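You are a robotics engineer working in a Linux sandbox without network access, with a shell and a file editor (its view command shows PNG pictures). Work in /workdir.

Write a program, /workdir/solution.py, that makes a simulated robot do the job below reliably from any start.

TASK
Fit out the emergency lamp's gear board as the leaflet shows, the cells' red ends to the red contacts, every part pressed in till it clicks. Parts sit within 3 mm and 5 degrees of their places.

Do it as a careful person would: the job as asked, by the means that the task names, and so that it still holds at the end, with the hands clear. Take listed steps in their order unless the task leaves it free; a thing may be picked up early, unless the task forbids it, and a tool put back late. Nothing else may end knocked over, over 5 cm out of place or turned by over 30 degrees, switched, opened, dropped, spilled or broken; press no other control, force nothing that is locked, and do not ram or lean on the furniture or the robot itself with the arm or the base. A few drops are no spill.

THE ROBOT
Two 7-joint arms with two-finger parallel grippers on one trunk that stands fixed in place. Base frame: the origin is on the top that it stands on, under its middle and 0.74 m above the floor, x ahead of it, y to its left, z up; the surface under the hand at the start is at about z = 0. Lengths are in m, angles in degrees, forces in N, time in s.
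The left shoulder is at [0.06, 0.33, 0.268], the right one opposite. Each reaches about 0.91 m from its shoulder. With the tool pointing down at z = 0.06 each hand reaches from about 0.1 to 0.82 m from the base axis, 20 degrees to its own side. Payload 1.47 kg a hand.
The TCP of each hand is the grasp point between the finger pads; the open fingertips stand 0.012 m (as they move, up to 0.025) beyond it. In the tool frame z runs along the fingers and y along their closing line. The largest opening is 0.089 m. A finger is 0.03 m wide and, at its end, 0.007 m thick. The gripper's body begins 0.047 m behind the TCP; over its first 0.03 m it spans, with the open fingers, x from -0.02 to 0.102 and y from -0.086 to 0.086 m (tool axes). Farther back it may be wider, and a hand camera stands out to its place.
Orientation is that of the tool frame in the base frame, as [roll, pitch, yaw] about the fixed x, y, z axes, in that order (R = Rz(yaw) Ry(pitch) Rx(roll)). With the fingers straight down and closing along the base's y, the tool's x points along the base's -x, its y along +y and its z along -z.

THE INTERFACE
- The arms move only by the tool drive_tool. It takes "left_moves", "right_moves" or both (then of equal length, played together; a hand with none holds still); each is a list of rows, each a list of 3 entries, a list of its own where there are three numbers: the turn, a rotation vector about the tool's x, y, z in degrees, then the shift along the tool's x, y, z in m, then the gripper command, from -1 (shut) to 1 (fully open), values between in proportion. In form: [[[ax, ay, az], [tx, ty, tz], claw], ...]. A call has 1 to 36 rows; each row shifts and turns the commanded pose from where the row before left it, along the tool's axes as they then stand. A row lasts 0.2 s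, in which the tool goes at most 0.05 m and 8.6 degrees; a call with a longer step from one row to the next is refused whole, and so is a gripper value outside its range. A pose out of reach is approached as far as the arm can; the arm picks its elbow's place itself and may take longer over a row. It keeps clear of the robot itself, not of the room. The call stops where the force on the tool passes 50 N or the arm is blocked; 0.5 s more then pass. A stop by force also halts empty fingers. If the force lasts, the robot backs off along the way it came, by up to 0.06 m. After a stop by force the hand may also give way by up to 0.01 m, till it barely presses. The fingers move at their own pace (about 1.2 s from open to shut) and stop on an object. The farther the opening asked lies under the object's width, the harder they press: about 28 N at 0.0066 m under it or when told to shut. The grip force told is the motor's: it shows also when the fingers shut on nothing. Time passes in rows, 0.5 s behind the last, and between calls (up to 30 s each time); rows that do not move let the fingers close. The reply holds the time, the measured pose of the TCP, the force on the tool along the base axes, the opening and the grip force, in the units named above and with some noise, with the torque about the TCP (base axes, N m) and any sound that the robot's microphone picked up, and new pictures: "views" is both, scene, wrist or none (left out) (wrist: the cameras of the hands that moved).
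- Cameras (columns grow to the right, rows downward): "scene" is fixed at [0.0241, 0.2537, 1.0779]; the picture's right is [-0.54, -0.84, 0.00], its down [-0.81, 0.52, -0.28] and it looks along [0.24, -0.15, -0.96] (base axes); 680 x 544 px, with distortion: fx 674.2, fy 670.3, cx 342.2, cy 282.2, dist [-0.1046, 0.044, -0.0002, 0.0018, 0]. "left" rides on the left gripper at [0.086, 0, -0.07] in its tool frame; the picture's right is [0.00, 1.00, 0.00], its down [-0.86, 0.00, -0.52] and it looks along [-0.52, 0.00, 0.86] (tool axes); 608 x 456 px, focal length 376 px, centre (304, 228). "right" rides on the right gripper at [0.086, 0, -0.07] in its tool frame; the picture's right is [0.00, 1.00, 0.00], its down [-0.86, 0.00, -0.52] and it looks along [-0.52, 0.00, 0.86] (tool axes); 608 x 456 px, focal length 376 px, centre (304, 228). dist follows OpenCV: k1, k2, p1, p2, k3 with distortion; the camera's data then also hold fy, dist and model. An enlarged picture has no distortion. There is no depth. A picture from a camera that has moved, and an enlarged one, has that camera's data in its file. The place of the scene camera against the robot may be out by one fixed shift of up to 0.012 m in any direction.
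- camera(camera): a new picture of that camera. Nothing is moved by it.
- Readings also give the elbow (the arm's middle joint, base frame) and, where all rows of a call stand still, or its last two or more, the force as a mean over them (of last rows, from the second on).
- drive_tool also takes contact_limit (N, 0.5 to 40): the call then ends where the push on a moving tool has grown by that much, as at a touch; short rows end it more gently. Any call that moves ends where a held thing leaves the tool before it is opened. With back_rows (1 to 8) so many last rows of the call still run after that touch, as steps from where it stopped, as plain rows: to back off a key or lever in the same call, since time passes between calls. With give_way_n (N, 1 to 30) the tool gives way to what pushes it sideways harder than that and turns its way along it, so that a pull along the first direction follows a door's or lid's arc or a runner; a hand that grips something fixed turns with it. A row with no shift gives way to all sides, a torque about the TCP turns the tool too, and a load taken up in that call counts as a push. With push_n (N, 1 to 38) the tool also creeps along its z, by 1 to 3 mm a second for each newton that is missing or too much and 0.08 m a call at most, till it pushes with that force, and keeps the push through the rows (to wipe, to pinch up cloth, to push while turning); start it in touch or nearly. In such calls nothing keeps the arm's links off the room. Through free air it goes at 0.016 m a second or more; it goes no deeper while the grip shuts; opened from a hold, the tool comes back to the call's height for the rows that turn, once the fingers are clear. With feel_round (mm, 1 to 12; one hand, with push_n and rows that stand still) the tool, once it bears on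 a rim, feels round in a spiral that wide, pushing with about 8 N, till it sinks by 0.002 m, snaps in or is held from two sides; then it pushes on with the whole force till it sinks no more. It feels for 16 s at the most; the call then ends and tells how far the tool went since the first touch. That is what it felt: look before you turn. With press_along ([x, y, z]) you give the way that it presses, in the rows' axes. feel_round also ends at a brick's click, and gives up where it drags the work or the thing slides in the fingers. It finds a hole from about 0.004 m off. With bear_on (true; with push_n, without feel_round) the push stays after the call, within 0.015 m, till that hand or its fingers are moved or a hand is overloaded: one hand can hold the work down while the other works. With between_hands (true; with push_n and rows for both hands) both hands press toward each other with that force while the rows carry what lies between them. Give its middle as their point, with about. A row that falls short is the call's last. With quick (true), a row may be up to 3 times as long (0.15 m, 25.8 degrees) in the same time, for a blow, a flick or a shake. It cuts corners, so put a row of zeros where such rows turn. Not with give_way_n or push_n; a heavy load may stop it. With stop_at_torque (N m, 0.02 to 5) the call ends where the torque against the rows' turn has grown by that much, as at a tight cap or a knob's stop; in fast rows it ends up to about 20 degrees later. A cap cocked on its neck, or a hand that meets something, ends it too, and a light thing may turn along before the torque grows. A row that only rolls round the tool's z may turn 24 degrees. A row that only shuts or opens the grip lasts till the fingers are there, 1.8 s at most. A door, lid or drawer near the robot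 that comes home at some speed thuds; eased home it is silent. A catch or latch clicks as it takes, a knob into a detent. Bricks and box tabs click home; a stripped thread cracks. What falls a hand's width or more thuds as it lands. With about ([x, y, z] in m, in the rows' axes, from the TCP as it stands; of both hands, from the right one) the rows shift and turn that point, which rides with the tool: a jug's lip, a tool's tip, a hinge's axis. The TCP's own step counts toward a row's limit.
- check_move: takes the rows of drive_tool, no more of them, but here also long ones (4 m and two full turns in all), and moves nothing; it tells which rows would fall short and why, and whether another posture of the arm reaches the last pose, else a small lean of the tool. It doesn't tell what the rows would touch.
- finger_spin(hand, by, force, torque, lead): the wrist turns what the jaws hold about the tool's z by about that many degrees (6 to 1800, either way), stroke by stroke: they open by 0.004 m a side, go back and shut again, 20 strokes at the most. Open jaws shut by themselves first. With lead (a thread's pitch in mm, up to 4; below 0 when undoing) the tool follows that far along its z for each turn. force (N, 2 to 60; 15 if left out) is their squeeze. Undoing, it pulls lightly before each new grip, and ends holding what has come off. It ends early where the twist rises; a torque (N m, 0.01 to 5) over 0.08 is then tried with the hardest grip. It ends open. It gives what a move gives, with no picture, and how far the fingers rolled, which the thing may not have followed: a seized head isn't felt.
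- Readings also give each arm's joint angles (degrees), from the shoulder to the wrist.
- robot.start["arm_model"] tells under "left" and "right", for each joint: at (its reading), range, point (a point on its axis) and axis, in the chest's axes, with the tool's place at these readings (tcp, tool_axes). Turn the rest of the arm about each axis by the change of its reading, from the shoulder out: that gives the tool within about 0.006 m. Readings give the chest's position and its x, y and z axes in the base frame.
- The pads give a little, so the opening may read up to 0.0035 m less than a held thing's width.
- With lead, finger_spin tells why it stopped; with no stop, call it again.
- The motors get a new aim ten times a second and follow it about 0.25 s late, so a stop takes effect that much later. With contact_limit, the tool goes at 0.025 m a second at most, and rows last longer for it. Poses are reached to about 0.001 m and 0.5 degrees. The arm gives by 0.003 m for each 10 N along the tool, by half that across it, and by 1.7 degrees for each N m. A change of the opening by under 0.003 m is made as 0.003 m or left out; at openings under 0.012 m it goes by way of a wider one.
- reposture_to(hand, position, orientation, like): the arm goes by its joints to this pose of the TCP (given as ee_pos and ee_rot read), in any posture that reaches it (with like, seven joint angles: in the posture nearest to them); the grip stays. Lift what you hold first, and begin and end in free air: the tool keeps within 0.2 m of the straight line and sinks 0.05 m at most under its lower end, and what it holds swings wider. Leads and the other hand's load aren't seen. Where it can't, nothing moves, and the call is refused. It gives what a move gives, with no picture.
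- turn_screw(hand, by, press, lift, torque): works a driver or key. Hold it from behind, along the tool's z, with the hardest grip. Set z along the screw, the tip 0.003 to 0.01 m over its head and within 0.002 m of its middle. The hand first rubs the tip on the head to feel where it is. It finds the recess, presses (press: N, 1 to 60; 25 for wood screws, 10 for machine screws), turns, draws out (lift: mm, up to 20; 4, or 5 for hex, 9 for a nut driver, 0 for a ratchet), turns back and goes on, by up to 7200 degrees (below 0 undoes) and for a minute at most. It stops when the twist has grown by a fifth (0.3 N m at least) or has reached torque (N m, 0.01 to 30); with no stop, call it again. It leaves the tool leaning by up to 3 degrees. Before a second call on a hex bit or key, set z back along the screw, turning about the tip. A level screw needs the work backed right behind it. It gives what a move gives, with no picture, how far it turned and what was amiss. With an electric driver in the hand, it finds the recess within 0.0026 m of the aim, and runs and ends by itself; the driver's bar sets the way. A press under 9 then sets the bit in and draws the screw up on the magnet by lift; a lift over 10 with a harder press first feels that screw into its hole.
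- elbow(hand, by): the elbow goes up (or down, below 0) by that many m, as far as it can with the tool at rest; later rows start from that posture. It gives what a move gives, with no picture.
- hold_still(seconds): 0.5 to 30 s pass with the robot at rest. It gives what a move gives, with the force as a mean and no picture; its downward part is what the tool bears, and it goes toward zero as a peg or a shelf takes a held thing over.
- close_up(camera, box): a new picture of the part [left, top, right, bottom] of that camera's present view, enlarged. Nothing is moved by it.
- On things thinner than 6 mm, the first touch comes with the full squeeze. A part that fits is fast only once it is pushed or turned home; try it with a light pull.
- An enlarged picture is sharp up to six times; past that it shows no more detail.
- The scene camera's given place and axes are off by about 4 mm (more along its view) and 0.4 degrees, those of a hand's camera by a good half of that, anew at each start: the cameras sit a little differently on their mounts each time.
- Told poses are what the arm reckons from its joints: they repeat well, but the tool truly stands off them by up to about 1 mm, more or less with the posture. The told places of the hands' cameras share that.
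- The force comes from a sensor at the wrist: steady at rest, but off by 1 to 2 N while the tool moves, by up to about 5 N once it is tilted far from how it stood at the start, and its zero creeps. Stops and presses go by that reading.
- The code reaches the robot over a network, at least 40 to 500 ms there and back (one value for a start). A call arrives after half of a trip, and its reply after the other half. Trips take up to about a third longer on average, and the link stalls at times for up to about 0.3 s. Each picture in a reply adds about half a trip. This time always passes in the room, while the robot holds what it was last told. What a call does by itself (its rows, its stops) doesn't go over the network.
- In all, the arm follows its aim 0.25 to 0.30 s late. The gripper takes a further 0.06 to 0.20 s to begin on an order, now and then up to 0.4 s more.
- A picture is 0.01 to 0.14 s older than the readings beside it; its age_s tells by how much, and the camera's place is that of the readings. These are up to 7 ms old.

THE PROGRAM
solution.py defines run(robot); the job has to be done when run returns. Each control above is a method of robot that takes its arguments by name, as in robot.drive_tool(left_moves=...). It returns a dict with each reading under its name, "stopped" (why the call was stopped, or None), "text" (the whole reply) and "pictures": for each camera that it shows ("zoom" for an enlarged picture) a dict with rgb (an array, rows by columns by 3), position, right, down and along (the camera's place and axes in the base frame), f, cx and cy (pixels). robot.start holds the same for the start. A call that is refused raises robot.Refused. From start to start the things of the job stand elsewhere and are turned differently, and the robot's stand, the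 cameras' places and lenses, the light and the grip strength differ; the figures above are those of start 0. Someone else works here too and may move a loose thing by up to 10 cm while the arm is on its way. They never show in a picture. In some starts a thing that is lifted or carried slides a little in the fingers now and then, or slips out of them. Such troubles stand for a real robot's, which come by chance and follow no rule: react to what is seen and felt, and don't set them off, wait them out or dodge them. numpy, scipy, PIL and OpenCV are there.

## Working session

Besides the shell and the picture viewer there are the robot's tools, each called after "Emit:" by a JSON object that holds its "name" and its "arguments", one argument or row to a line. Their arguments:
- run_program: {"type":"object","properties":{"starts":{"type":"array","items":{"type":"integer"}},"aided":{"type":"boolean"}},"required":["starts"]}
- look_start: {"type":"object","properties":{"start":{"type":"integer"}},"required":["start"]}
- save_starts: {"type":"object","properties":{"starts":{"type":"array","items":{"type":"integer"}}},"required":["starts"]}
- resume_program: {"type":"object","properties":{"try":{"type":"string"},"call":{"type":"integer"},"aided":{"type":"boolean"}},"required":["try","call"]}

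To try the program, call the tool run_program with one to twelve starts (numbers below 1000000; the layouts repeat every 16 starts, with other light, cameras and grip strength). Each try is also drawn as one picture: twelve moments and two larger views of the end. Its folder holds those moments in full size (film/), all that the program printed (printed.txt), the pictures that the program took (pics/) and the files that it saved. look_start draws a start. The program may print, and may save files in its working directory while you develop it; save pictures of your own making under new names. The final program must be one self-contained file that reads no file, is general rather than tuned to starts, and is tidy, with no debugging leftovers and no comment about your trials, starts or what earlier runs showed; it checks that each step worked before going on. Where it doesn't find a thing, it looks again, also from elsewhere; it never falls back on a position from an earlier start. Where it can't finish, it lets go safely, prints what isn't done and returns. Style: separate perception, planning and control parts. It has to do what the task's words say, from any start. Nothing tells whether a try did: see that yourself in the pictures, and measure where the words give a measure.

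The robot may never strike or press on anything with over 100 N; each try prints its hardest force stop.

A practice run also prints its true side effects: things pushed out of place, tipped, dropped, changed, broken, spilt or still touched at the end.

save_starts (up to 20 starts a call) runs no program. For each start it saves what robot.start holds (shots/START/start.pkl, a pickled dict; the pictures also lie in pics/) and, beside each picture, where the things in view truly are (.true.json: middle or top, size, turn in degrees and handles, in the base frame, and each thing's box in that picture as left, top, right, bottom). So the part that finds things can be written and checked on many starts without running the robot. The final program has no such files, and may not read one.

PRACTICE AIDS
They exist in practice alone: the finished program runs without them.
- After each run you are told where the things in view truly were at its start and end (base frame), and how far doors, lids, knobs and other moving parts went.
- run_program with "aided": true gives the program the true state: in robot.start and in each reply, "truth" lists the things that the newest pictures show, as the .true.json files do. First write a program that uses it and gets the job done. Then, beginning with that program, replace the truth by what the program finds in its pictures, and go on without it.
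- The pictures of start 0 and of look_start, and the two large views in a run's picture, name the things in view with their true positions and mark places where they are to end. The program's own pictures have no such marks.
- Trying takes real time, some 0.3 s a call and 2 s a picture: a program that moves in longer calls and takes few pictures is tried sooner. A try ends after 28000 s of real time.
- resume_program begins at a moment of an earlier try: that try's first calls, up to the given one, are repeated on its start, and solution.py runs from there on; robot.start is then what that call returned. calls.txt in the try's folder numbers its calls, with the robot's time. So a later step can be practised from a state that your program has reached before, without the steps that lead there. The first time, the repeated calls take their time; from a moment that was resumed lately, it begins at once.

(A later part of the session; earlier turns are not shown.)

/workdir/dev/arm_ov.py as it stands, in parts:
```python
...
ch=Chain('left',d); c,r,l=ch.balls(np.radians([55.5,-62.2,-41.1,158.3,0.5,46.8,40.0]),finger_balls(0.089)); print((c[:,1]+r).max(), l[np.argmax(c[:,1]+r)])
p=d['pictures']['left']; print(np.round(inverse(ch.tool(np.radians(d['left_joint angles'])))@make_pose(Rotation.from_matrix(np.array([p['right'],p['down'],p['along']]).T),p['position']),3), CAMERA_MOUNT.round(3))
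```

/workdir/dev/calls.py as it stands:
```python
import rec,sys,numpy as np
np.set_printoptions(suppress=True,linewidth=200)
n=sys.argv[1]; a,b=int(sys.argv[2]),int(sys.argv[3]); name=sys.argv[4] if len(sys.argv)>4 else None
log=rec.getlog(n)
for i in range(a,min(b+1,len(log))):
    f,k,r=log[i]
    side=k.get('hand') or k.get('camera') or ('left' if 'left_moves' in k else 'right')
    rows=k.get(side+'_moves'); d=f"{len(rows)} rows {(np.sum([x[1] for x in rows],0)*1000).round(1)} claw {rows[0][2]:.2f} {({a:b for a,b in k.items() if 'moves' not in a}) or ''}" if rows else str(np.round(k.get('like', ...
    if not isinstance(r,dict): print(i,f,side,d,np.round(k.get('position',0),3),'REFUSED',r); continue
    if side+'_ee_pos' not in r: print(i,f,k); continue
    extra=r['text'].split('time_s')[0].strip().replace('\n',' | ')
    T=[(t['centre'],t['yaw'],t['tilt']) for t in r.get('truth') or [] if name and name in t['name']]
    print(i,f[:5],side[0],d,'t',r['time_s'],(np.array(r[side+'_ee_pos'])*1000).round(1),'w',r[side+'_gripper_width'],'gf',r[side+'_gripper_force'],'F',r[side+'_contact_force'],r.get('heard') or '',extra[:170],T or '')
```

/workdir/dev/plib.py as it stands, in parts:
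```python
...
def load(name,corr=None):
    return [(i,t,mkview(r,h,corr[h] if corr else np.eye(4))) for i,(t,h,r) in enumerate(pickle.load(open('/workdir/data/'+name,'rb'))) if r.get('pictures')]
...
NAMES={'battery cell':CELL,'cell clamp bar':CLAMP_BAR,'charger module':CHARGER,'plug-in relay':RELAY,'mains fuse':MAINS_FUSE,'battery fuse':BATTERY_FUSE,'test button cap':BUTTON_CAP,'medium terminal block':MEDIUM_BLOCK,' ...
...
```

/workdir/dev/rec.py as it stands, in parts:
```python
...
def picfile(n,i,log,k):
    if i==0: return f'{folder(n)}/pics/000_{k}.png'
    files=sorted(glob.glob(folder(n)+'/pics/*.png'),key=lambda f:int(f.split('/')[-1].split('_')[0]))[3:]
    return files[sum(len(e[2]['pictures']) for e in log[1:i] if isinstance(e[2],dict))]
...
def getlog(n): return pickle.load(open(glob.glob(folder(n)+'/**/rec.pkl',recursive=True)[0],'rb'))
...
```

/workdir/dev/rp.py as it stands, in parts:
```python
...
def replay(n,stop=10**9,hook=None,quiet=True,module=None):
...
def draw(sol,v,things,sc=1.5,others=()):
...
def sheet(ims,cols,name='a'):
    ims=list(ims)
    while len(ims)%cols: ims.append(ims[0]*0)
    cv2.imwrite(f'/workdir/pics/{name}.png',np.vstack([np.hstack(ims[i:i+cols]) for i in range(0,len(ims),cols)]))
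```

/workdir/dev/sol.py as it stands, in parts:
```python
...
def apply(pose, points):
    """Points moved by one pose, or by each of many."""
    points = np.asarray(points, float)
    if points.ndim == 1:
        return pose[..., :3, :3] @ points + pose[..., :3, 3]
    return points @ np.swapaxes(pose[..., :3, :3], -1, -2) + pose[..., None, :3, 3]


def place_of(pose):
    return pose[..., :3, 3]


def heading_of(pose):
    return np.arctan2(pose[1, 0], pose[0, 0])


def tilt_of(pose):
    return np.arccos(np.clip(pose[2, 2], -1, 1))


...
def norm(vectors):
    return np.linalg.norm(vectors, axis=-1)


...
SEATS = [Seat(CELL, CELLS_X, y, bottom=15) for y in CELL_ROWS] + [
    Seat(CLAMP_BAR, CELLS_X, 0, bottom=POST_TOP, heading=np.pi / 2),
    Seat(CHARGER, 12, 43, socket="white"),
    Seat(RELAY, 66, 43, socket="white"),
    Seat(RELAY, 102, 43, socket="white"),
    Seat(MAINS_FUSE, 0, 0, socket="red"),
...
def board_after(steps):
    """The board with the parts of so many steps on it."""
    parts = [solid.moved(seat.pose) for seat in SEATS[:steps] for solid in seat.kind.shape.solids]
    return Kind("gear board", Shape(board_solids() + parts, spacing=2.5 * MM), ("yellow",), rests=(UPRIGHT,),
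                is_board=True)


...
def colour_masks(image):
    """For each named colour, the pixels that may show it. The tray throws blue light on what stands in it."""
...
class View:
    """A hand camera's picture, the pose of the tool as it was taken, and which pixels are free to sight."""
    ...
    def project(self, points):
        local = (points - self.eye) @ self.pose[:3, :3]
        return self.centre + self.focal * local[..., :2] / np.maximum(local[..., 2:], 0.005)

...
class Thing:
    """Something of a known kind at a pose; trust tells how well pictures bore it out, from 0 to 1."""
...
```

```bash
cd /workdir/runs && f() { sed 's/np.float64//g; s/array//g' 026_start$1/printed.txt | awk -v a=$2 -v b=$3 '{if ($1+0>0 && $1 !~ /\./) n=$1; if (n>=a && n<=b) print}' | cut -c1-150; echo; }; f 0 15 36; f 2 1 40; f 2 151 171; f 8 70 90; f 6 287 312; f 13 100 125; f 13 283 296; cd ../dev; python - <<'EOF'
import rec
log=rec.getlog('26.6')
print({t['name']:t['size'] for e in log[:60] if isinstance(e[2],dict) for t in e[2].get('truth') or []})
EOF
```

```text
   16 mount [-1.1 -1.4 -2.9  0.1 -0.1 -0. ]
   20 pick right [197.5 359.8  11.5] -148 4 0.88 lean 0 cost 2.3 True
   24 refit 0.96 [ 0.6 -0.4 -0.1 -0.   0.1 -0. ]
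   30 refit 0.94 [-0.1  0.  -0.1  0.   3.5 -0.1]
   33 refit 0.96 [-0.   0.   0.  -0.   0.2 -0.1]
   33 board 0.98 [ 0.1  0.2  0.2  0.  -0.   0. ]
   35 touch [ -3.1  -0.5 -43.1   0.    0.4   0.2] [ 0.2  0.1 -0.4]
Setback with the cell: something lies in its way.
   35 at

   4 search left [('cell', 1.0), ('cell', 0.9), ('cell', 1.0)]
   4 plan left [476. 322.  13.] [ 10.   2.  -5. 140.  -2.  38. -98.] 2.5
   8 board lost 0.29 0.9364179104477612
   11 board lost 0.13 0.9841791044776119
   11 mount [-0.4 -1.4  1.6  0.1  0.1  0. ]
   15 pick left [479.5 315.7   9.3] 75 1 0.91 lean 0 cost 0.9 True
   19 refit 0.96 [ 0.8 -0.2 -0.3 -0.  -0.1  0. ]
   25 board lost 0.14 0.5608955223880597
   25 refit 0.92 [ 0.   1.7 -0.1  0.   0.1 -0.3]
Setback with the cell: the board has moved.
   25 at
   35 search left [('cell', 1.0), ('cell', 0.3), ('cell', 1.0)]
   35 plan left [349. 149.   9.] [ 39.  -8.  -8. 150.  -2.  37.  32.] 2.2
   39 pick left [350.5 149.5   9. ] -180 1 0.89 lean 0 cost 0.6 True

   151 check 1.0 [-0.2 -0.   0.2  0.  -0.1 -0.2] -0.1 True
3. The cell is home.
   155 search right []
Setback with the clamp bar: the right arm refused a move.
   157 at
   163 search left [('clam', 0.8)]
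Setback with the clamp bar: no grasp reaches it.
   163 at
   166 search left [('clam', 1.0)]
   166 plan left [235. 527.   6.] [-48. -28.   0. 167.  -1.  41. -85.] 2.0
   171 pick left [244.7 519.4   6.1] 143 1 0.98 lean 0 cost -0.2 True

   70 check 1.0 [ 0.1  0.   0.   0.   0.1 -0. ] -0.8 True
1. The cell is home.
   70 plan right [ 91. 112.   7.] [ 85.  11.   0. 128.  -0.  42.   4.] 3.7
   82 mount [ 0.9 -0.  -2.4 -0.2  0.2  0. ]
   87 pick right [ 90.4 111.3   8.7] -98 1 0.83 lean 0 cost 1.8 True

   287 fallen 1.07 [((1.53), (1.0), 26), ((1.53), (1.0), 58), ((1.5), (1.0), 107), ((1.5), (1.0), 148)]
   287 found cell [270. 350.  78.] (([318.2, 343.7,   7.4]), 26, (1.0))
   287 plan left [318. 344.   7.] [  -3.  -30.   -0.  169.   -0.   41. -104.] 2.2
   289 pick left [318.2 343.7   7.4] -101 26 1.0 lean 0 cost 2.2 False
   293 refit 0.98 [-1.3 -0.3  1.5  0.1  0.3 -0.1]
   303 plan left [148. 124.   9.] [ 66. -40.   1. 175.   1.  45. -83.] -0.6
   305 pick left [148.5 123.9   8.7] -150 0 0.96 lean 0 cost -0.6 True
   309 refit 0.98 [-0.8  0.1 -0.   0.  -0.1  0. ]
   311 stopped stopped in row 2 (left hand): the held thing left the tool; the commanded pose is now the measured one 0.0
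Setback with the cell: it slipped out of the fingers.
   311 at

   109 found cell [314.   6.  71.] None
   109 plan left [102. 214.   9.] [ 78. -26.   7. 165.  -4.  71. -11.] 5.8
   113 pick left [100.2 213.3   9.8] 83 1 0.82 lean -30 cost 3.8 True
   117 refit 0.83 [ 0.8  0.1 -0.8  0.1 -0.2 -0. ]
   117 rival 0.82 [ 1.9  0.1 -1.2  0.3 -0.4 -0. ]
   123 refit 0.7 [ 0.   0.3  0.  -0.   0.3  0.4]
   123 rival 0.77 [-3.4  0.4  1.1  0.   1.4  0.6]

   283 fallen 1.24 [((1.55), (0.95), 13), ((1.53), (0.95), 13), ((1.53), (0.95), 167), ((1.52), (0.95), 167)]
   283 found clamp bar [360. 384.  73.] (([351.9, 383.3,   6.6]), 13, (0.95))
Setback with the clamp bar: no grasp reaches it.
   283 at
   285 search left [('clam', 0.9)]
   285 plan left [352. 383.   6.] [-13. -20.   3. 161.   2.  39. -15.] 1.4
   288 pick left [352.5 383.3   6.4] -2 1 0.94 lean 0 cost -0.3 True
   292 refit 1.0 [ 0.2  0.2 -0.7  0.1  0.5  0. ]

{'gear board': [0.244, 0.136, 0.043], 'charger module': [0.052, 0.024, 0.03], 'plug-in relay': [0.02, 0.017, 0.03], 'mains fuse': [0.032, 0.014, 0.023], 'battery fuse': [0.022, 0.014, 0.023], 'medium terminal block': [0.024, 0.016, 0.022], 'wide terminal block': [0.032, 0.016, 0.022], 'battery cell': [0.065, 0.018, 0.018], 'cell clamp bar': [0.016, 0.128, 0.009], 'test button cap': [0.016, 0.016, 0.014], 'component tray': [0.24, 0.23, 0.012], 'leaflet': [0.42, 0.193, 0.265], 'cell rack': [0.09, 0.15, 0.01]}
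```

```bash
cd /workdir/dev && python calls.py 26.0 30 36 | cut -c1-230; python calls.py 26.8 86 92 cell| cut -c1-330; python calls.py 26.6 305 312 | cut -c1-230; python calls.py 26.2 156 158 | cut -c1-400; python - <<'EOF'
import rec,cv2,numpy as np
ims=[]
for n,i in [('26.0',33),('26.2',8),('26.2',11),('26.2',25),('26.2',193),('26.13',109)]:
    log=rec.getlog(n)
    while not (isinstance(log[i][2],dict) and log[i][2]['pictures']): i-=1
    im=cv2.resize(cv2.imread(rec.picfile(n,i,log,list(log[i][2]['pictures'])[0])),(608,456),interpolation=cv2.INTER_AREA); cv2.putText(im,f'{n} {i}',(5,20),0,0.7,(255,255,255),2); ims.append(im)
cv2.imwrite('/workdir/pics/a.png',np.vstack([np.hstack(ims[i:i+3]) for i in (0,3)]))
EOF
```

```text
30 drive r 1 rows [0. 0. 0.] claw -1.00 {'views': 'wrist'} t 58.0 [212.6 234.9  92.9] w 0.0179 gf 28.3 F [0.1, 0.2, -0.6]   
31 drive r 1 rows [-1.9  0.4 -4. ] claw -1.00  t 59.2 [213.9 233.9  96.9] w 0.0179 gf 27.8 F [0.1, 0.0, -0.3]   
32 drive r 7 rows [ 2.   0.2 33. ] claw -1.00 {'contact_limit': 4} t 60.4 [214.6 234.1  87.2] w 0.0179 gf 27.5 F [0.1, 0.2, -0.3]   
33 close_up {'camera': 'right', 'box': [111, 157, 505, 453]}
34 drive r 2 rows [ 1.9  0.4 26.1] claw -1.00 {'contact_limit': 6} t 61.4 [214.6 234.1  87.3] w 0.0179 gf 27.6 F [0.2, 0.2, -0.3]   
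35 drive r 19 rows [ 2.6  0.5 37.7] claw -1.00 {'contact_limit': 4} t 65.8 [214.6 234.1  87.3] w 0.0179 gf 27.8 F [0.2, 0.1, -0.4]   
36 drive r 3 rows [ -3.1  -0.3 -47.3] claw -1.00  t 67.1 [214.6 234.  134.9] w 0.0179 gf 27.6 F [0.1, 0.1, -0.8]   
86 drive r 1 rows [0. 0. 0.] claw -0.27  t 147.1 [ 93.7 133.4  93.2] w 0.0323 gf 0.1 F [0.3, -0.1, -0.1]   [([0.189, 0.295, 0.009], -132.0, 17), ([0.327, 0.105, 0.024], -106.0, 2), ([0.09, 0.112, 0.009], -99.0, 0), ([0.474, 0.388, 0.005], -90.0, 0), ([0.327, 0.255, 0.005], -91.0, 0)]
87 drive r 1 rows [0. 0. 0.] claw -0.27 {'views': 'wrist'} t 147.9 [ 93.7 133.4  93.2] w 0.0323 gf 0.1 F [0.5, -0.1, -0.1]   [([0.189, 0.295, 0.009], -132.0, 17), ([0.327, 0.105, 0.024], -106.0, 2), ([0.09, 0.112, 0.009], -99.0, 0), ([0.474, 0.388, 0.005], -90.0, 0), ([0.327, 0.255, 0.005], -91.0, 0)]
88 drive r 1 rows [-0.4  0.1 -0.1] claw -0.27  t 150.1 [ 93.7 133.4  93.1] w 0.0323 gf 0.1 F [0.3, 0.0, -0.2]   [([0.189, 0.295, 0.009], -132.0, 17), ([0.327, 0.105, 0.024], -106.0, 2), ([0.09, 0.112, 0.009], -99.0, 0), ([0.474, 0.388, 0.005], -90.0, 0), ([0.327, 0.255, 0.005], -91.0, 0)]
89 drive r 4 rows [ 0.5  0.  38. ] claw -0.27 {'contact_limit': 5} t 152.2 [ 93.5 133.2  55. ] w 0.0323 gf 0.1 F [0.5, 0.0, 0.1]   [([0.189, 0.295, 0.009], -132.0, 17), ([0.327, 0.105, 0.024], -106.0, 2), ([0.114, 0.058, 0.009], -99.0, 105), ([0.474, 0.388, 0.005], -90.0, 0), ([0.327, 0.255, 0.005], -91.0, 0)]
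90 drive r 5 rows [ 0.3  0.  25. ] claw -0.27 {'contact_limit': 5} t 153.8 [ 93.3 133.   30.1] w 0.0323 gf 0.0 F [0.2, 0.0, 0.3]   [([0.189, 0.295, 0.009], -132.0, 17), ([0.327, 0.105, 0.024], -106.0, 2), ([0.114, 0.058, 0.009], -99.0, 105), ([0.474, 0.388, 0.005], -90.0, 0), ([0.327, 0.255, 0.005], -91.0, 0)]
91 close_up {'camera': 'right', 'box': [160, 238, 441, 449]}
92 drive r 2 rows [ -0.3   0.  -25. ] claw -0.27  t 156.1 [ 94.4 133.2  54.9] w 0.0323 gf 0.1 F [0.3, -0.2, -0.3]   [([0.189, 0.295, 0.009], -132.0, 17), ([0.327, 0.105, 0.024], -106.0, 2), ([0.114, 0.058, 0.009], -99.0, 105), ([0.474, 0.388, 0.005], -90.0, 0), ([0.327, 0.255, 0.005], -91.0, 0)]
305 drive l 1 rows [ 0. -0.  0.] claw -0.27 {'views': 'wrist'} t 515.4 [147.9 124.1  92.4] w 0.0328 gf 0.1 F [-0.1, -0.1, -0.6]   
306 drive l 1 rows [ 0.5 -0.2 -0. ] claw -0.27  t 516.9 [147.3 123.5  92.3] w 0.0328 gf 0.0 F [-0.2, -0.1, -0.3]   
307 drive l 4 rows [ 0.1  0.  37.5] claw -0.27 {'contact_limit': 5} t 519.0 [147.3 123.8  54.3] w 0.0328 gf 0.2 F [-0.3, 0.1, -0.5]   
308 drive l 5 rows [ 0.1  0.  25. ] claw -0.27 {'contact_limit': 5} t 520.5 [147.7 123.5  29.8] w 0.0328 gf 0.0 F [-0.3, 0.1, -0.2]   
309 close_up {'camera': 'left', 'box': [148, 185, 461, 420]}
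310 drive l 1 rows [0. 0. 0.] claw -1.00  t 522.1 [147.6 123.6  29.9] w 0.018 gf 28.0 F [-0.1, 0.1, -0.3]   
311 drive l 2 rows [ -0.1   0.  -25. ] claw -1.00  t 523.2 [147.4 123.4  55. ] w 0.0 gf 16.3 F [0.0, -0.1, -0.7]   
312 drive l 2 rows [  0.   -0.  -37.3] claw -1.00  t 524.4 [147.7 123.3  92.3] w 0.0 gf 22.6 F [-0.1, -0.2, -0.4]   
156 repos r [ 66.  -1. -26. 108.  -4.  72. -29.] t 262.7 [434.7 -34.8 289. ] w 0.0888 gf 0.1 F [0.3, 0.2, -0.3]   
157 reposture_to right [ 94.  42. -17.  64.  -1.  60.  38.] [0.182 0.382 0.233] REFUSED it found no way there; nothing moved
158 repos r [ 25. -17. -10. 101.  -2.  95. -20.] t 265.0 [ 425.8 -246.2  426.7] w 0.0888 gf 0.1 F [0.2, 0.2, -0.1]   
```

View /workdir/pics/a.png

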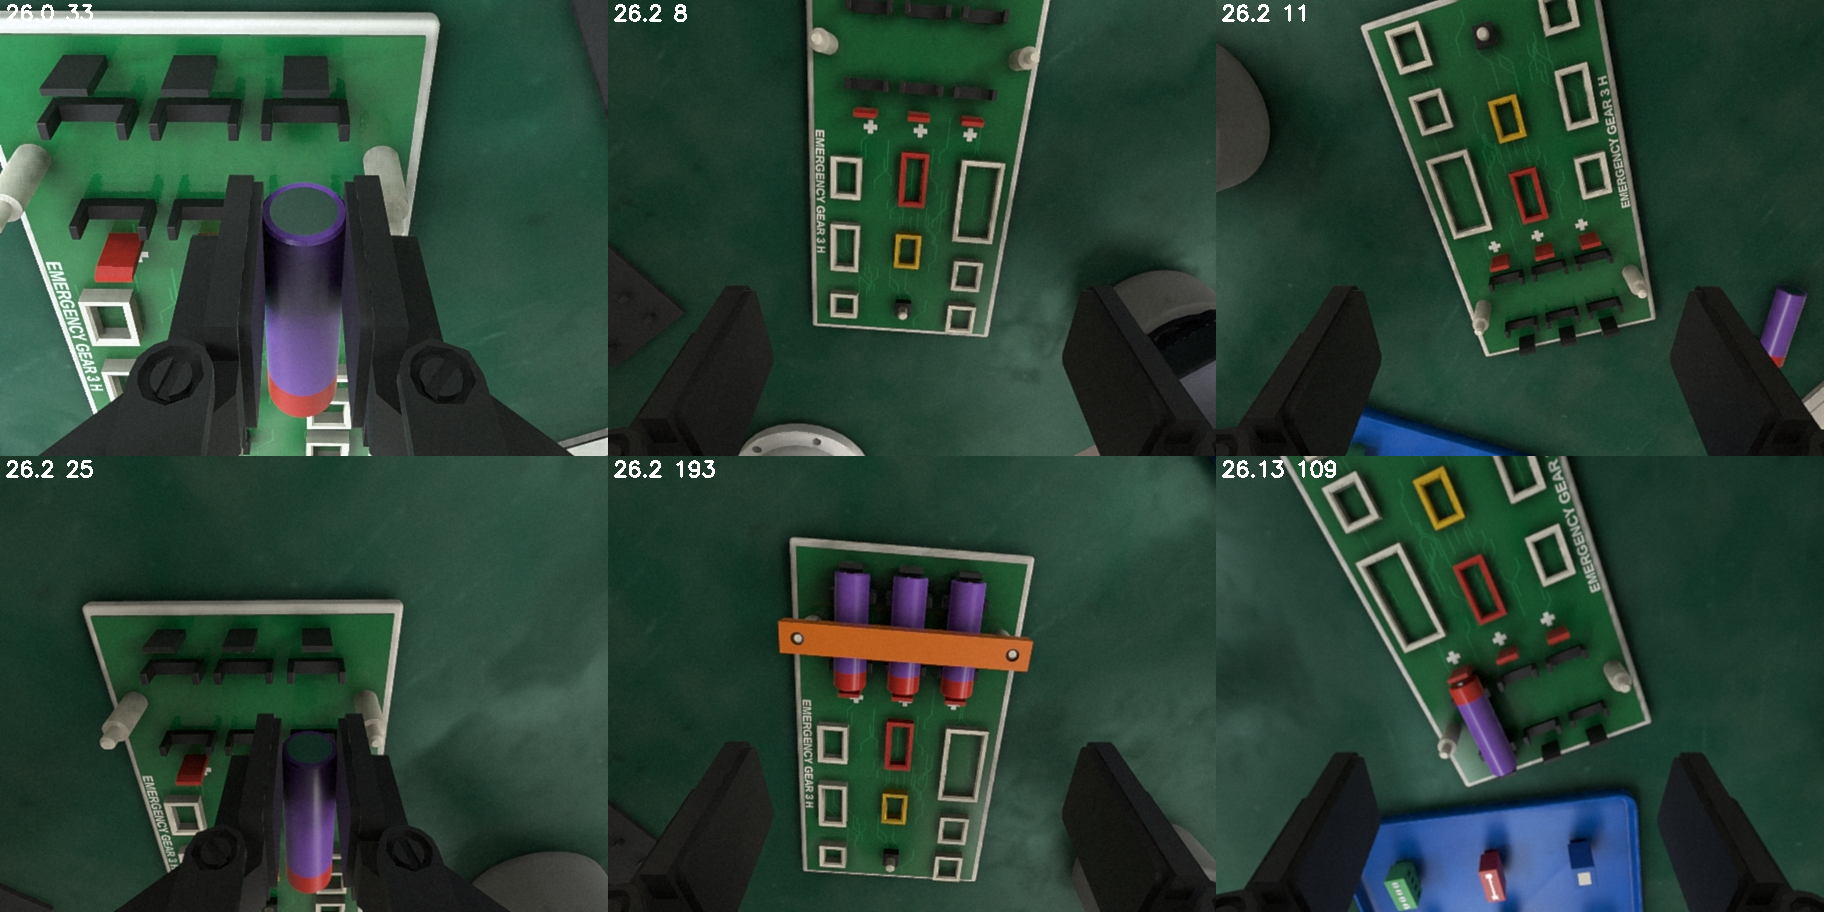

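```bash
cd /workdir/dev && python - <<'EOF'
import rec,rp,numpy as np
np.set_printoptions(suppress=True,precision=4,linewidth=200)
log=rec.getlog('26.0'); print(log[32][2]['text'][-900:]); print(log[32][2]['right_joint angles'],log[32][2]['left_joint angles'])
sol,job,fits=rp.replay('26.2',26)
ims=[]
for c,v,a,b,o in fits:
    if a.kind.is_board:
        print(c,a.place,round(sol.heading_of(a.pose)/sol.DEG,1),round(sol.tilt_of(a.pose)/sol.DEG,2),'->',b.place,round(sol.heading_of(b.pose)/sol.DEG,1),round(sol.tilt_of(b.pose)/sol.DEG,2),round(b.trust,2))
        if c in (8,25) and len(ims)<4: ims.append(rp.draw(sol,v,[b],1.3,o))
rp.sheet(ims,2)
EOF
```

```text
t_ee_pos: [0.28, 0.3699, 0.5277]
left_ee_rot: [-179.8, 0.0, 0.0]
left_contact_force: [0.2, 0.3, -0.2]
left_torque: [-0.05, 0.02, 0.0]
left_gripper_width: 0.0888
left_gripper_force: 0.1
left_joint angles: [-8.4, -33.0, -0.8, 94.4, -0.7, 118.7, -9.4]
left_elbow: [-0.0552, 0.3139, 0.5423]
right_ee_pos: [0.2146, 0.2341, 0.0872]
right_ee_rot: [-179.6, 3.3, 148.1]
right_contact_force: [0.1, 0.2, -0.3]
right_torque: [-0.03, 0.03, -0.01]
right_gripper_width: 0.0179
right_gripper_force: 27.5
right_joint angles: [75.4, 31.8, 0.2, 96.9, -4.0, 52.8, -70.0]
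right_elbow: [0.1101, -0.1372, 0.4891]
right hand out of reach, approached as far as the arm can: row 3 (row 3: the arm would meet the robot's body; short by 0.004 m and 0.0 degrees)
right joints allow a turn about the tool's z of: [0.0, -130.0]
chest position: [0.0001, 0.0001, 0.268]
chest axes: [[1.0, 0.0, 0.0], [0.0, 1.0, 0.0], [0.0, 0.0, 1.0]]
[75.4, 31.8, 0.2, 96.9, -4.0, 52.8, -70.0] [-8.4, -33.0, -0.8, 94.4, -0.7, 118.7, -9.4]
4 [0.209  0.0665 0.    ] 135.7 0.0 -> [0.2087 0.0663 0.0034] 135.4 0.31 0.98
6 [0.2087 0.0663 0.0034] 135.4 0.31 -> [0.2083 0.0644 0.0026] 135.4 0.32 0.99
8 [0.2083 0.0644 0.0026] 135.4 0.32 -> [0.2096 0.0652 0.0025] 135.4 0.33 0.29
8 [0.2143 0.0598 0.    ] 135.4 0.0 -> [0.2159 0.059  0.0025] 135.4 0.27 0.97
11 [0.2159 0.059  0.0025] 135.4 0.27 -> [0.2159 0.0606 0.0025] 137.5 0.26 0.13
11 [ 0.2136  0.0677 -0.    ] 135.6 0.0 -> [0.2134 0.0689 0.0024] 135.4 0.06 1.0
11 [0.2134 0.0689 0.    ] 135.4 0.0 -> [0.2083 0.0644 0.0025] 135.4 0.29 0.99
11 [0.2134 0.0689 0.    ] 135.4 0.0 -> [ 0.2106  0.07   -0.0152] 135.6 0.91 0.36
11 [0.2134 0.0689 0.    ] 135.4 0.0 -> [0.2134 0.0689 0.0025] 135.4 0.1 0.99
25 [0.2134 0.0689 0.0024] 135.4 0.06 -> [0.2106 0.0707 0.0024] 135.3 0.08 0.14
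```

View /workdir/pics/a.png

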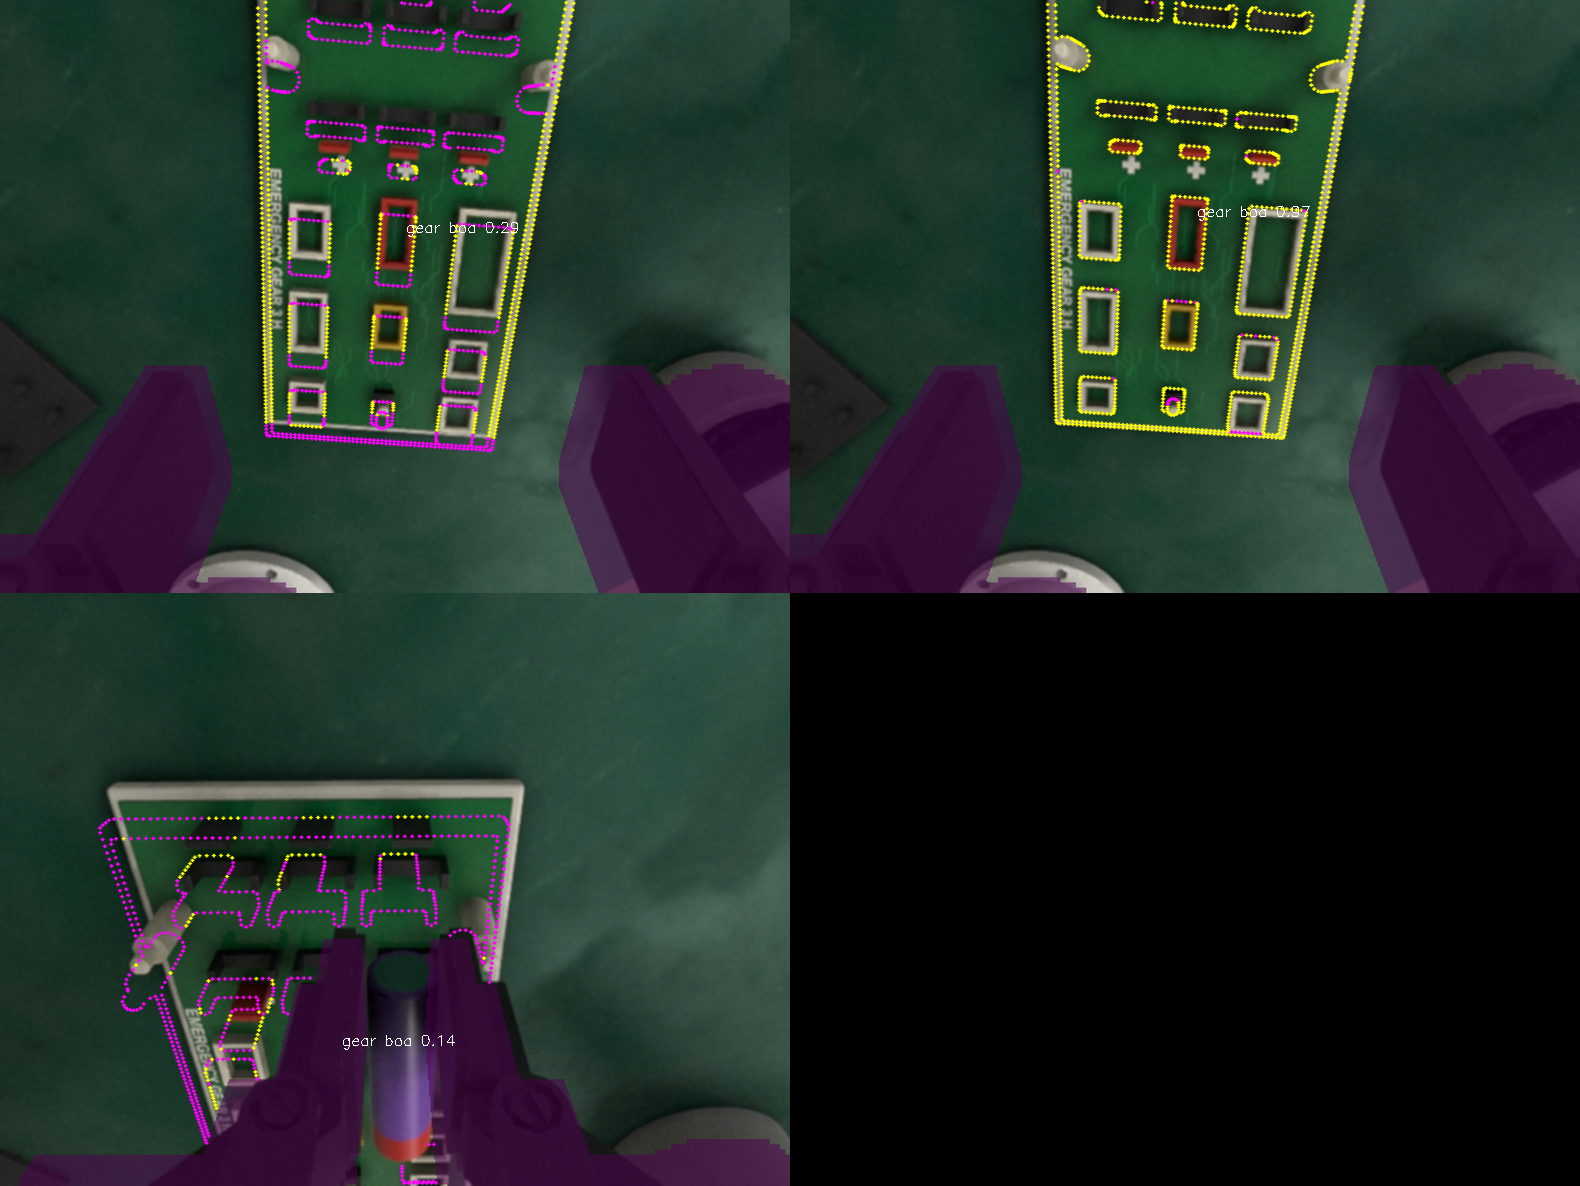

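```bash
cd /workdir/dev && cat > grabf.py <<'EOF'
"""replay a run and pickle the inputs of each locate_fallen call, with the truth"""
import rec,rp,sys,pickle,numpy as np,os,copy
def grab(n,stop):
    out=[]
    def hook(sol,job,R):
        old=sol.locate_fallen
        def f(views,*a):
            c=len(R.log)-1
            lost=job.bench.missing
            others=a[-1]
            pack=lambda t:(t.kind.name,t.pose,t.trust)
            T={}
            for e in R.log[-8:]:
                if isinstance(e[2],dict) and e[2].get('pictures'): T=e[2].get('truth') or T
            vs=[]
            for v in views:
                d=dict(v.__dict__); d['image']=d['image'].astype(np.float16); del d['masks']; vs.append(d)
            pickle.dump(dict(views=vs,kind=sol.SEATS[job.bench.steps_done].kind.name,steps=job.bench.steps_done,lost=LOST[0].pose,others=[pack(t) for t in others],truth=T,walls=job.bench.walls.copy(),leaflet=job.bench.leaflet.corners,bare=job.bench.bare.copy(),joints=[a.joints for a in job.arms],run=n),open(f'/workdir/data/fall_{n}_{c:04d}.pkl','wb'))
            return old(views,*a)
        sol.locate_fallen=f; olds.append((sol,old))
        ff=job.find_fallen
        def g(*a): LOST[0]=job.lost; return ff(*a)
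        job.find_fallen=g
    LOST=[None]; olds=[]
    rp.replay(n,stop,hook)
    for sol,old in olds: sol.locate_fallen=old
for a in sys.argv[1:]:
    n,stop=a.split(':'); grab(n,int(stop))
EOF
(python grabf.py 26.0:294 26.1:40 26.8:279 26.11:40 &  python grabf.py 26.6:480 26.10:112 26.13:349; wait); ls /workdir/data/fall_*; grep -E "SAB|found" ../runs/026_start6/printed.txt | sed -n 13,24p | cut -c1-150; df -h /workdir | tail -1
```

```text
/workdir/data/fall_26.0_0050.pkl
   377 found clamp bar [334. 173.  70.] (array([324.9, 173.7,  37.5]), 17, np.float64(0.93))
   397 found clamp bar [325. 174.  37.] (array([324.8, 173.6,  38.7]), 19, np.float64(0.9))
   416 found clamp bar [325. 174.  39.] (array([324.5, 173.3,  38.1]), 30, np.float64(0.8))
   574 found clamp bar [324. 173.  38.] (array([324.8, 173.9,  37.7]), 161, np.float64(0.92))
   595 found clamp bar [325. 174.  38.] (array([324.7, 173.5,  38.2]), 0, np.float64(1.0))
   646 SAB dropped charger module [365. 105.  78.]
   655 found charger module [365. 105.  78.] None
   799 found charger module [365. 105.  78.] None
   1053 found charger module [47. 57. 16.] None
   2346 found charger module [204. 362.  19.] None
   2682 found charger module [47. 57. 16.] None
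/dev/vda        252G  3.2G   78G   4% /Traceback (most recent call last):
  File "/workdir/dev/grabf.py", line 28, in <module>
    n,stop=a.split(':'); grab(n,int(stop))
                         ~~~~^^^^^^^^^^^^^
  File "/workdir/dev/grabf.py", line 25, in grab
    rp.replay(n,stop,hook)
    ~~~~~~~~~^^^^^^^^^^^^^
  File "/workdir/dev/rp.py", line 13, in replay
    try: job.run()
         ~~~~~~~^^
  File "/workdir/dev/v032418.py", line 1894, in run
    if not self.do_step(seat):
           ~~~~~~~~~~~~^^^^^^
  File "/workdir/dev/v032418.py", line 1918, in do_step
    self.bring(seat)
    ~~~~~~~~~~^^^^^^
  File "/workdir/dev/v032418.py", line 2004, in bring
    self.put_in(transfer.arm, seat)
    ~~~~~~~~~~~^^^^^^^^^^^^^^^^^^^^
  File "/workdir/dev/v032418.py", line 2128, in put_in
    self.hold_over(arm, seat)
    ~~~~~~~~~~~~~~^^^^^^^^^^^
  File "/workdir/dev/v032418.py", line 2157, in hold_over
    arm.load = load_in(self.look(arm, [arm.held]), arm.load)
                       ~~~~~~~~~^^^^^^^^^^^^^^^^^
  File "/workdir/dev/v032418.py", line 1951, in look
    view = arm.look()
  File "/workdir/dev/v032418.py", line 1846, in look
    picture = self._drive([self.aim], views="wrist")["pictures"][self.side]
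              ~~~~~~~~~~~~~~~~~~~~~~~~~~~~~~~~~~~~~~~~~~~~~~~~~~^^^^^^^^^^^
KeyError: 'right'
Traceback (most recent call last):
  File "/workdir/dev/grabf.py", line 28, in <module>
    n,stop=a.split(':'); grab(n,int(stop))
                         ~~~~^^^^^^^^^^^^^
  File "/workdir/dev/grabf.py", line 25, in grab
    rp.replay(n,stop,hook)
    ~~~~~~~~~^^^^^^^^^^^^^
  File "/workdir/dev/rp.py", line 13, in replay
    try: job.run()
         ~~~~~~~^^
  File "/workdir/dev/v032418.py", line 1894, in run
    if not self.do_step(seat):
           ~~~~~~~~~~~~^^^^^^
  File "/workdir/dev/v032418.py", line 1918, in do_step
    self.bring(seat)
    ~~~~~~~~~~^^^^^^
  File "/workdir/dev/v032418.py", line 2004, in bring
    self.put_in(transfer.arm, seat)
    ~~~~~~~~~~~^^^^^^^^^^^^^^^^^^^^
  File "/workdir/dev/v032418.py", line 2128, in put_in
    self.hold_over(arm, seat)
    ~~~~~~~~~~~~~~^^^^^^^^^^^
  File "/workdir/dev/v032418.py", line 2157, in hold_over
    arm.load = load_in(self.look(arm, [arm.held]), arm.load)
                       ~~~~~~~~~^^^^^^^^^^^^^^^^^
  File "/workdir/dev/v032418.py", line 1951, in look
    view = arm.look()
  File "/workdir/dev/v032418.py", line 1846, in look
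    picture = self._drive([self.aim], views="wrist")["pictures"][self.side]
              ~~~~~~~~~~~~~~~~~~~~~~~~~~~~~~~~~~~~~~~~~~~~~~~~~~^^^^^^^^^^^
KeyError: 'right'
```

```bash
cd /workdir/dev && cp sab.py sab026.py && sed -i 's/^        old=sol.locate_fallen$/        import sab026; saved.append((sol,sol.Job.put_in,sol.Job.pick_up)); sab026.install(sol,R); old=sol.locate_fallen/; s/LOST=\[None\]; olds=\[\]/LOST=[None]; olds=[]; saved=[]/; s/^    for sol,old in olds: sol.locate_fallen=old/    for sol,old in olds: sol.locate_fallen=old\n    for sol,a,b in saved: sol.Job.put_in,sol.Job.pick_up=a,b/' grabf.py && (python grabf.py 26.0:294 26.1:40 26.8:279 26.11:40 26.10:112 &  python grabf.py 26.6:656  26.13:349; wait) 2>&1 | tail -5; ls /workdir/data/fall_* | wc -l; sed 's/np.float64//g; s/array//g' ../runs/026_start6/printed.txt | awk '{if ($1+0>0 && $1 !~ /\./) n=$1; if (n>=355 && n<=640) print}' | grep -v -E "refit|rival|search|  board |plan |at$" | cut -c1-140
```

```text
17
   357 pick left [415.3 338.3   5.7] -80 1 0.97 lean 0 cost -0.6 True
   368 SAB dropped clamp bar [334. 173.  70.]
Setback with the clamp bar: it slipped out of the fingers.
   377 fallen 1.17 [((1.5), (0.93), 17), ((1.49), (0.93), 163), ((1.48), (0.93), 17), ((1.47), (0.92), 163)]
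   377 found clamp bar [334. 173.  70.] (([324.9, 173.7,  37.5]), 17, (0.93))
   383 pick right [324.9 173.7  37.5] -10 17 0.93 lean 0 cost 1.4 True
Setback with the clamp bar: it is not between the fingers.
   397 fallen 1.22 [((1.48), (0.9), 19), ((1.47), (0.9), 161), ((1.46), (0.9), 19), ((1.45), (0.9), 161)]
   397 found clamp bar [325. 174.  37.] (([324.8, 173.6,  38.7]), 19, (0.9))
   400 pick right [324.8 173.6  38.7] -10 19 0.9 lean 0 cost 1.3 True
Setback with the clamp bar: it is not between the fingers.
   416 fallen 1.18 [((1.28), (0.8), 30), ((1.28), (0.81), 150), ((1.28), (0.81), 22), ((1.27), (0.81), 150)]
   416 found clamp bar [325. 174.  39.] (([324.5, 173.3,  38.1]), 30, (0.8))
Setback with the clamp bar: no grasp reaches it.
Setback with the clamp bar: it is nowhere to be seen.
   574 fallen 1.21 [((1.49), (0.92), 161), ((1.47), (0.92), 19), ((1.47), (0.92), 19), ((1.43), (0.83), 40)]
   574 found clamp bar [324. 173.  38.] (([324.8, 173.9,  37.7]), 161, (0.92))
   579 pick right [324.8 173.9  37.7] 170 161 0.92 lean -15 cost 21.4 False
Setback with the clamp bar: it is not between the fingers.
   595 fallen 1.21 [((1.59), (1.0), 0), ((1.47), (0.91), 18), ((1.46), (0.91), 162), ((1.45), (0.91), 162)]
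   595 found clamp bar [325. 174.  38.] (([324.7, 173.5,  38.2]), 0, (1.0))
   597 pick right [324.7 173.5  38.2] 170 0 1.0 lean 0 cost 0.7 True
   609 board 0.94 [-0.2  0.1 -0.   0.   0.  -0. ]
   611 touch [ 0.3  0.2 -3.  -0.1 -0.   0. ] [-0.4  0.2  0.2]
   617 top 0.8
   623 press 1.2 [-0.4 -0.5 18. ] 1
   626 check 1.0 [-0.4  0.1  0.3 -0.   0.5  0.3] -0.4 True
4. The clamp bar is home.
   632 pick left [ 387.8 -206.1   19.3] -63 0 0.97 lean 0 cost -0.4 True
```

```bash
cd /workdir/dev && cat > flib.py <<'EOF'
from plib import *
import glob,rp,sol
KINDS={s.kind.name:s.kind for s in SEATS}
TRUE={v.name:k for k,v in NAMES.items()}
def case(f):
    d=pickle.load(open(f,'rb')); vs=[]
    for x in d['views']:
        v=View.__new__(View); v.__dict__.update(x); v.image=v.image.astype(np.float32); v.masks=colour_masks(v.image); vs.append(v)
    d['views']=vs; d['kind']=KINDS[d['kind']]; d['lost']=Thing(d['kind'],d['lost'])
    d['others']=[Thing(KINDS.get(n) or board_after(d['steps']),p,t) for n,p,t in d['others']]
    T=[t for t in d['truth'] if t['name']==TRUE[d['kind'].name]]
    board=d['others'][0]
    T=[t for t in T if not any(s.kind is d['kind'] and norm(apply(board.pose,place_of(s.pose))-t['centre'])<0.004 for s in SEATS[:d['steps']])]
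    d['true']=min(T,key=lambda t:norm((t['centre']-d['lost'].place)[:2]),default=None)
    return d
EOF
python - <<'EOF'
from flib import *
ims=[]
for f in sorted(glob.glob('/workdir/data/fall_26.8_0278*')+glob.glob('/workdir/data/fall_26.13_0348*')+glob.glob('/workdir/data/fall_26.6_0655*')):
    d=case(f); print(f,d['true'])
    for v in d['views']:
        c=v.project(np.array(d['true']['centre'])).astype(int); c=np.clip(c,100,[508,356])
        sl=np.s_[c[1]-100:c[1]+100,c[0]-100:c[0]+100]
        m=v.masks; im=v.image[:,:,::-1].clip(0,255).astype(np.uint8)
        mm=np.stack([m['black'],m['grey'],m['white']],-1).astype(np.uint8)*255
        ims+=[cv2.resize(x[sl],None,fx=1.4,fy=1.4) for x in (im,mm)]
sheet(ims,6)
EOF
```

```text
Traceback (most recent call last):
  File "<stdin>", line 11, in <module>
  File "/workdir/dev/plib.py", line 29, in sheet
    cv2.imwrite(f'/workdir/pics/{name}.png',np.vstack([np.hstack(ims[i:i+cols]) for i in range(0,len(ims),cols)]))
                                            ~~~~~~~~~^^^^^^^^^^^^^^^^^^^^^^^^^^^^^^^^^^^^^^^^^^^^^^^^^^^^^^^^^^^^
ValueError: need at least one array to concatenate
```

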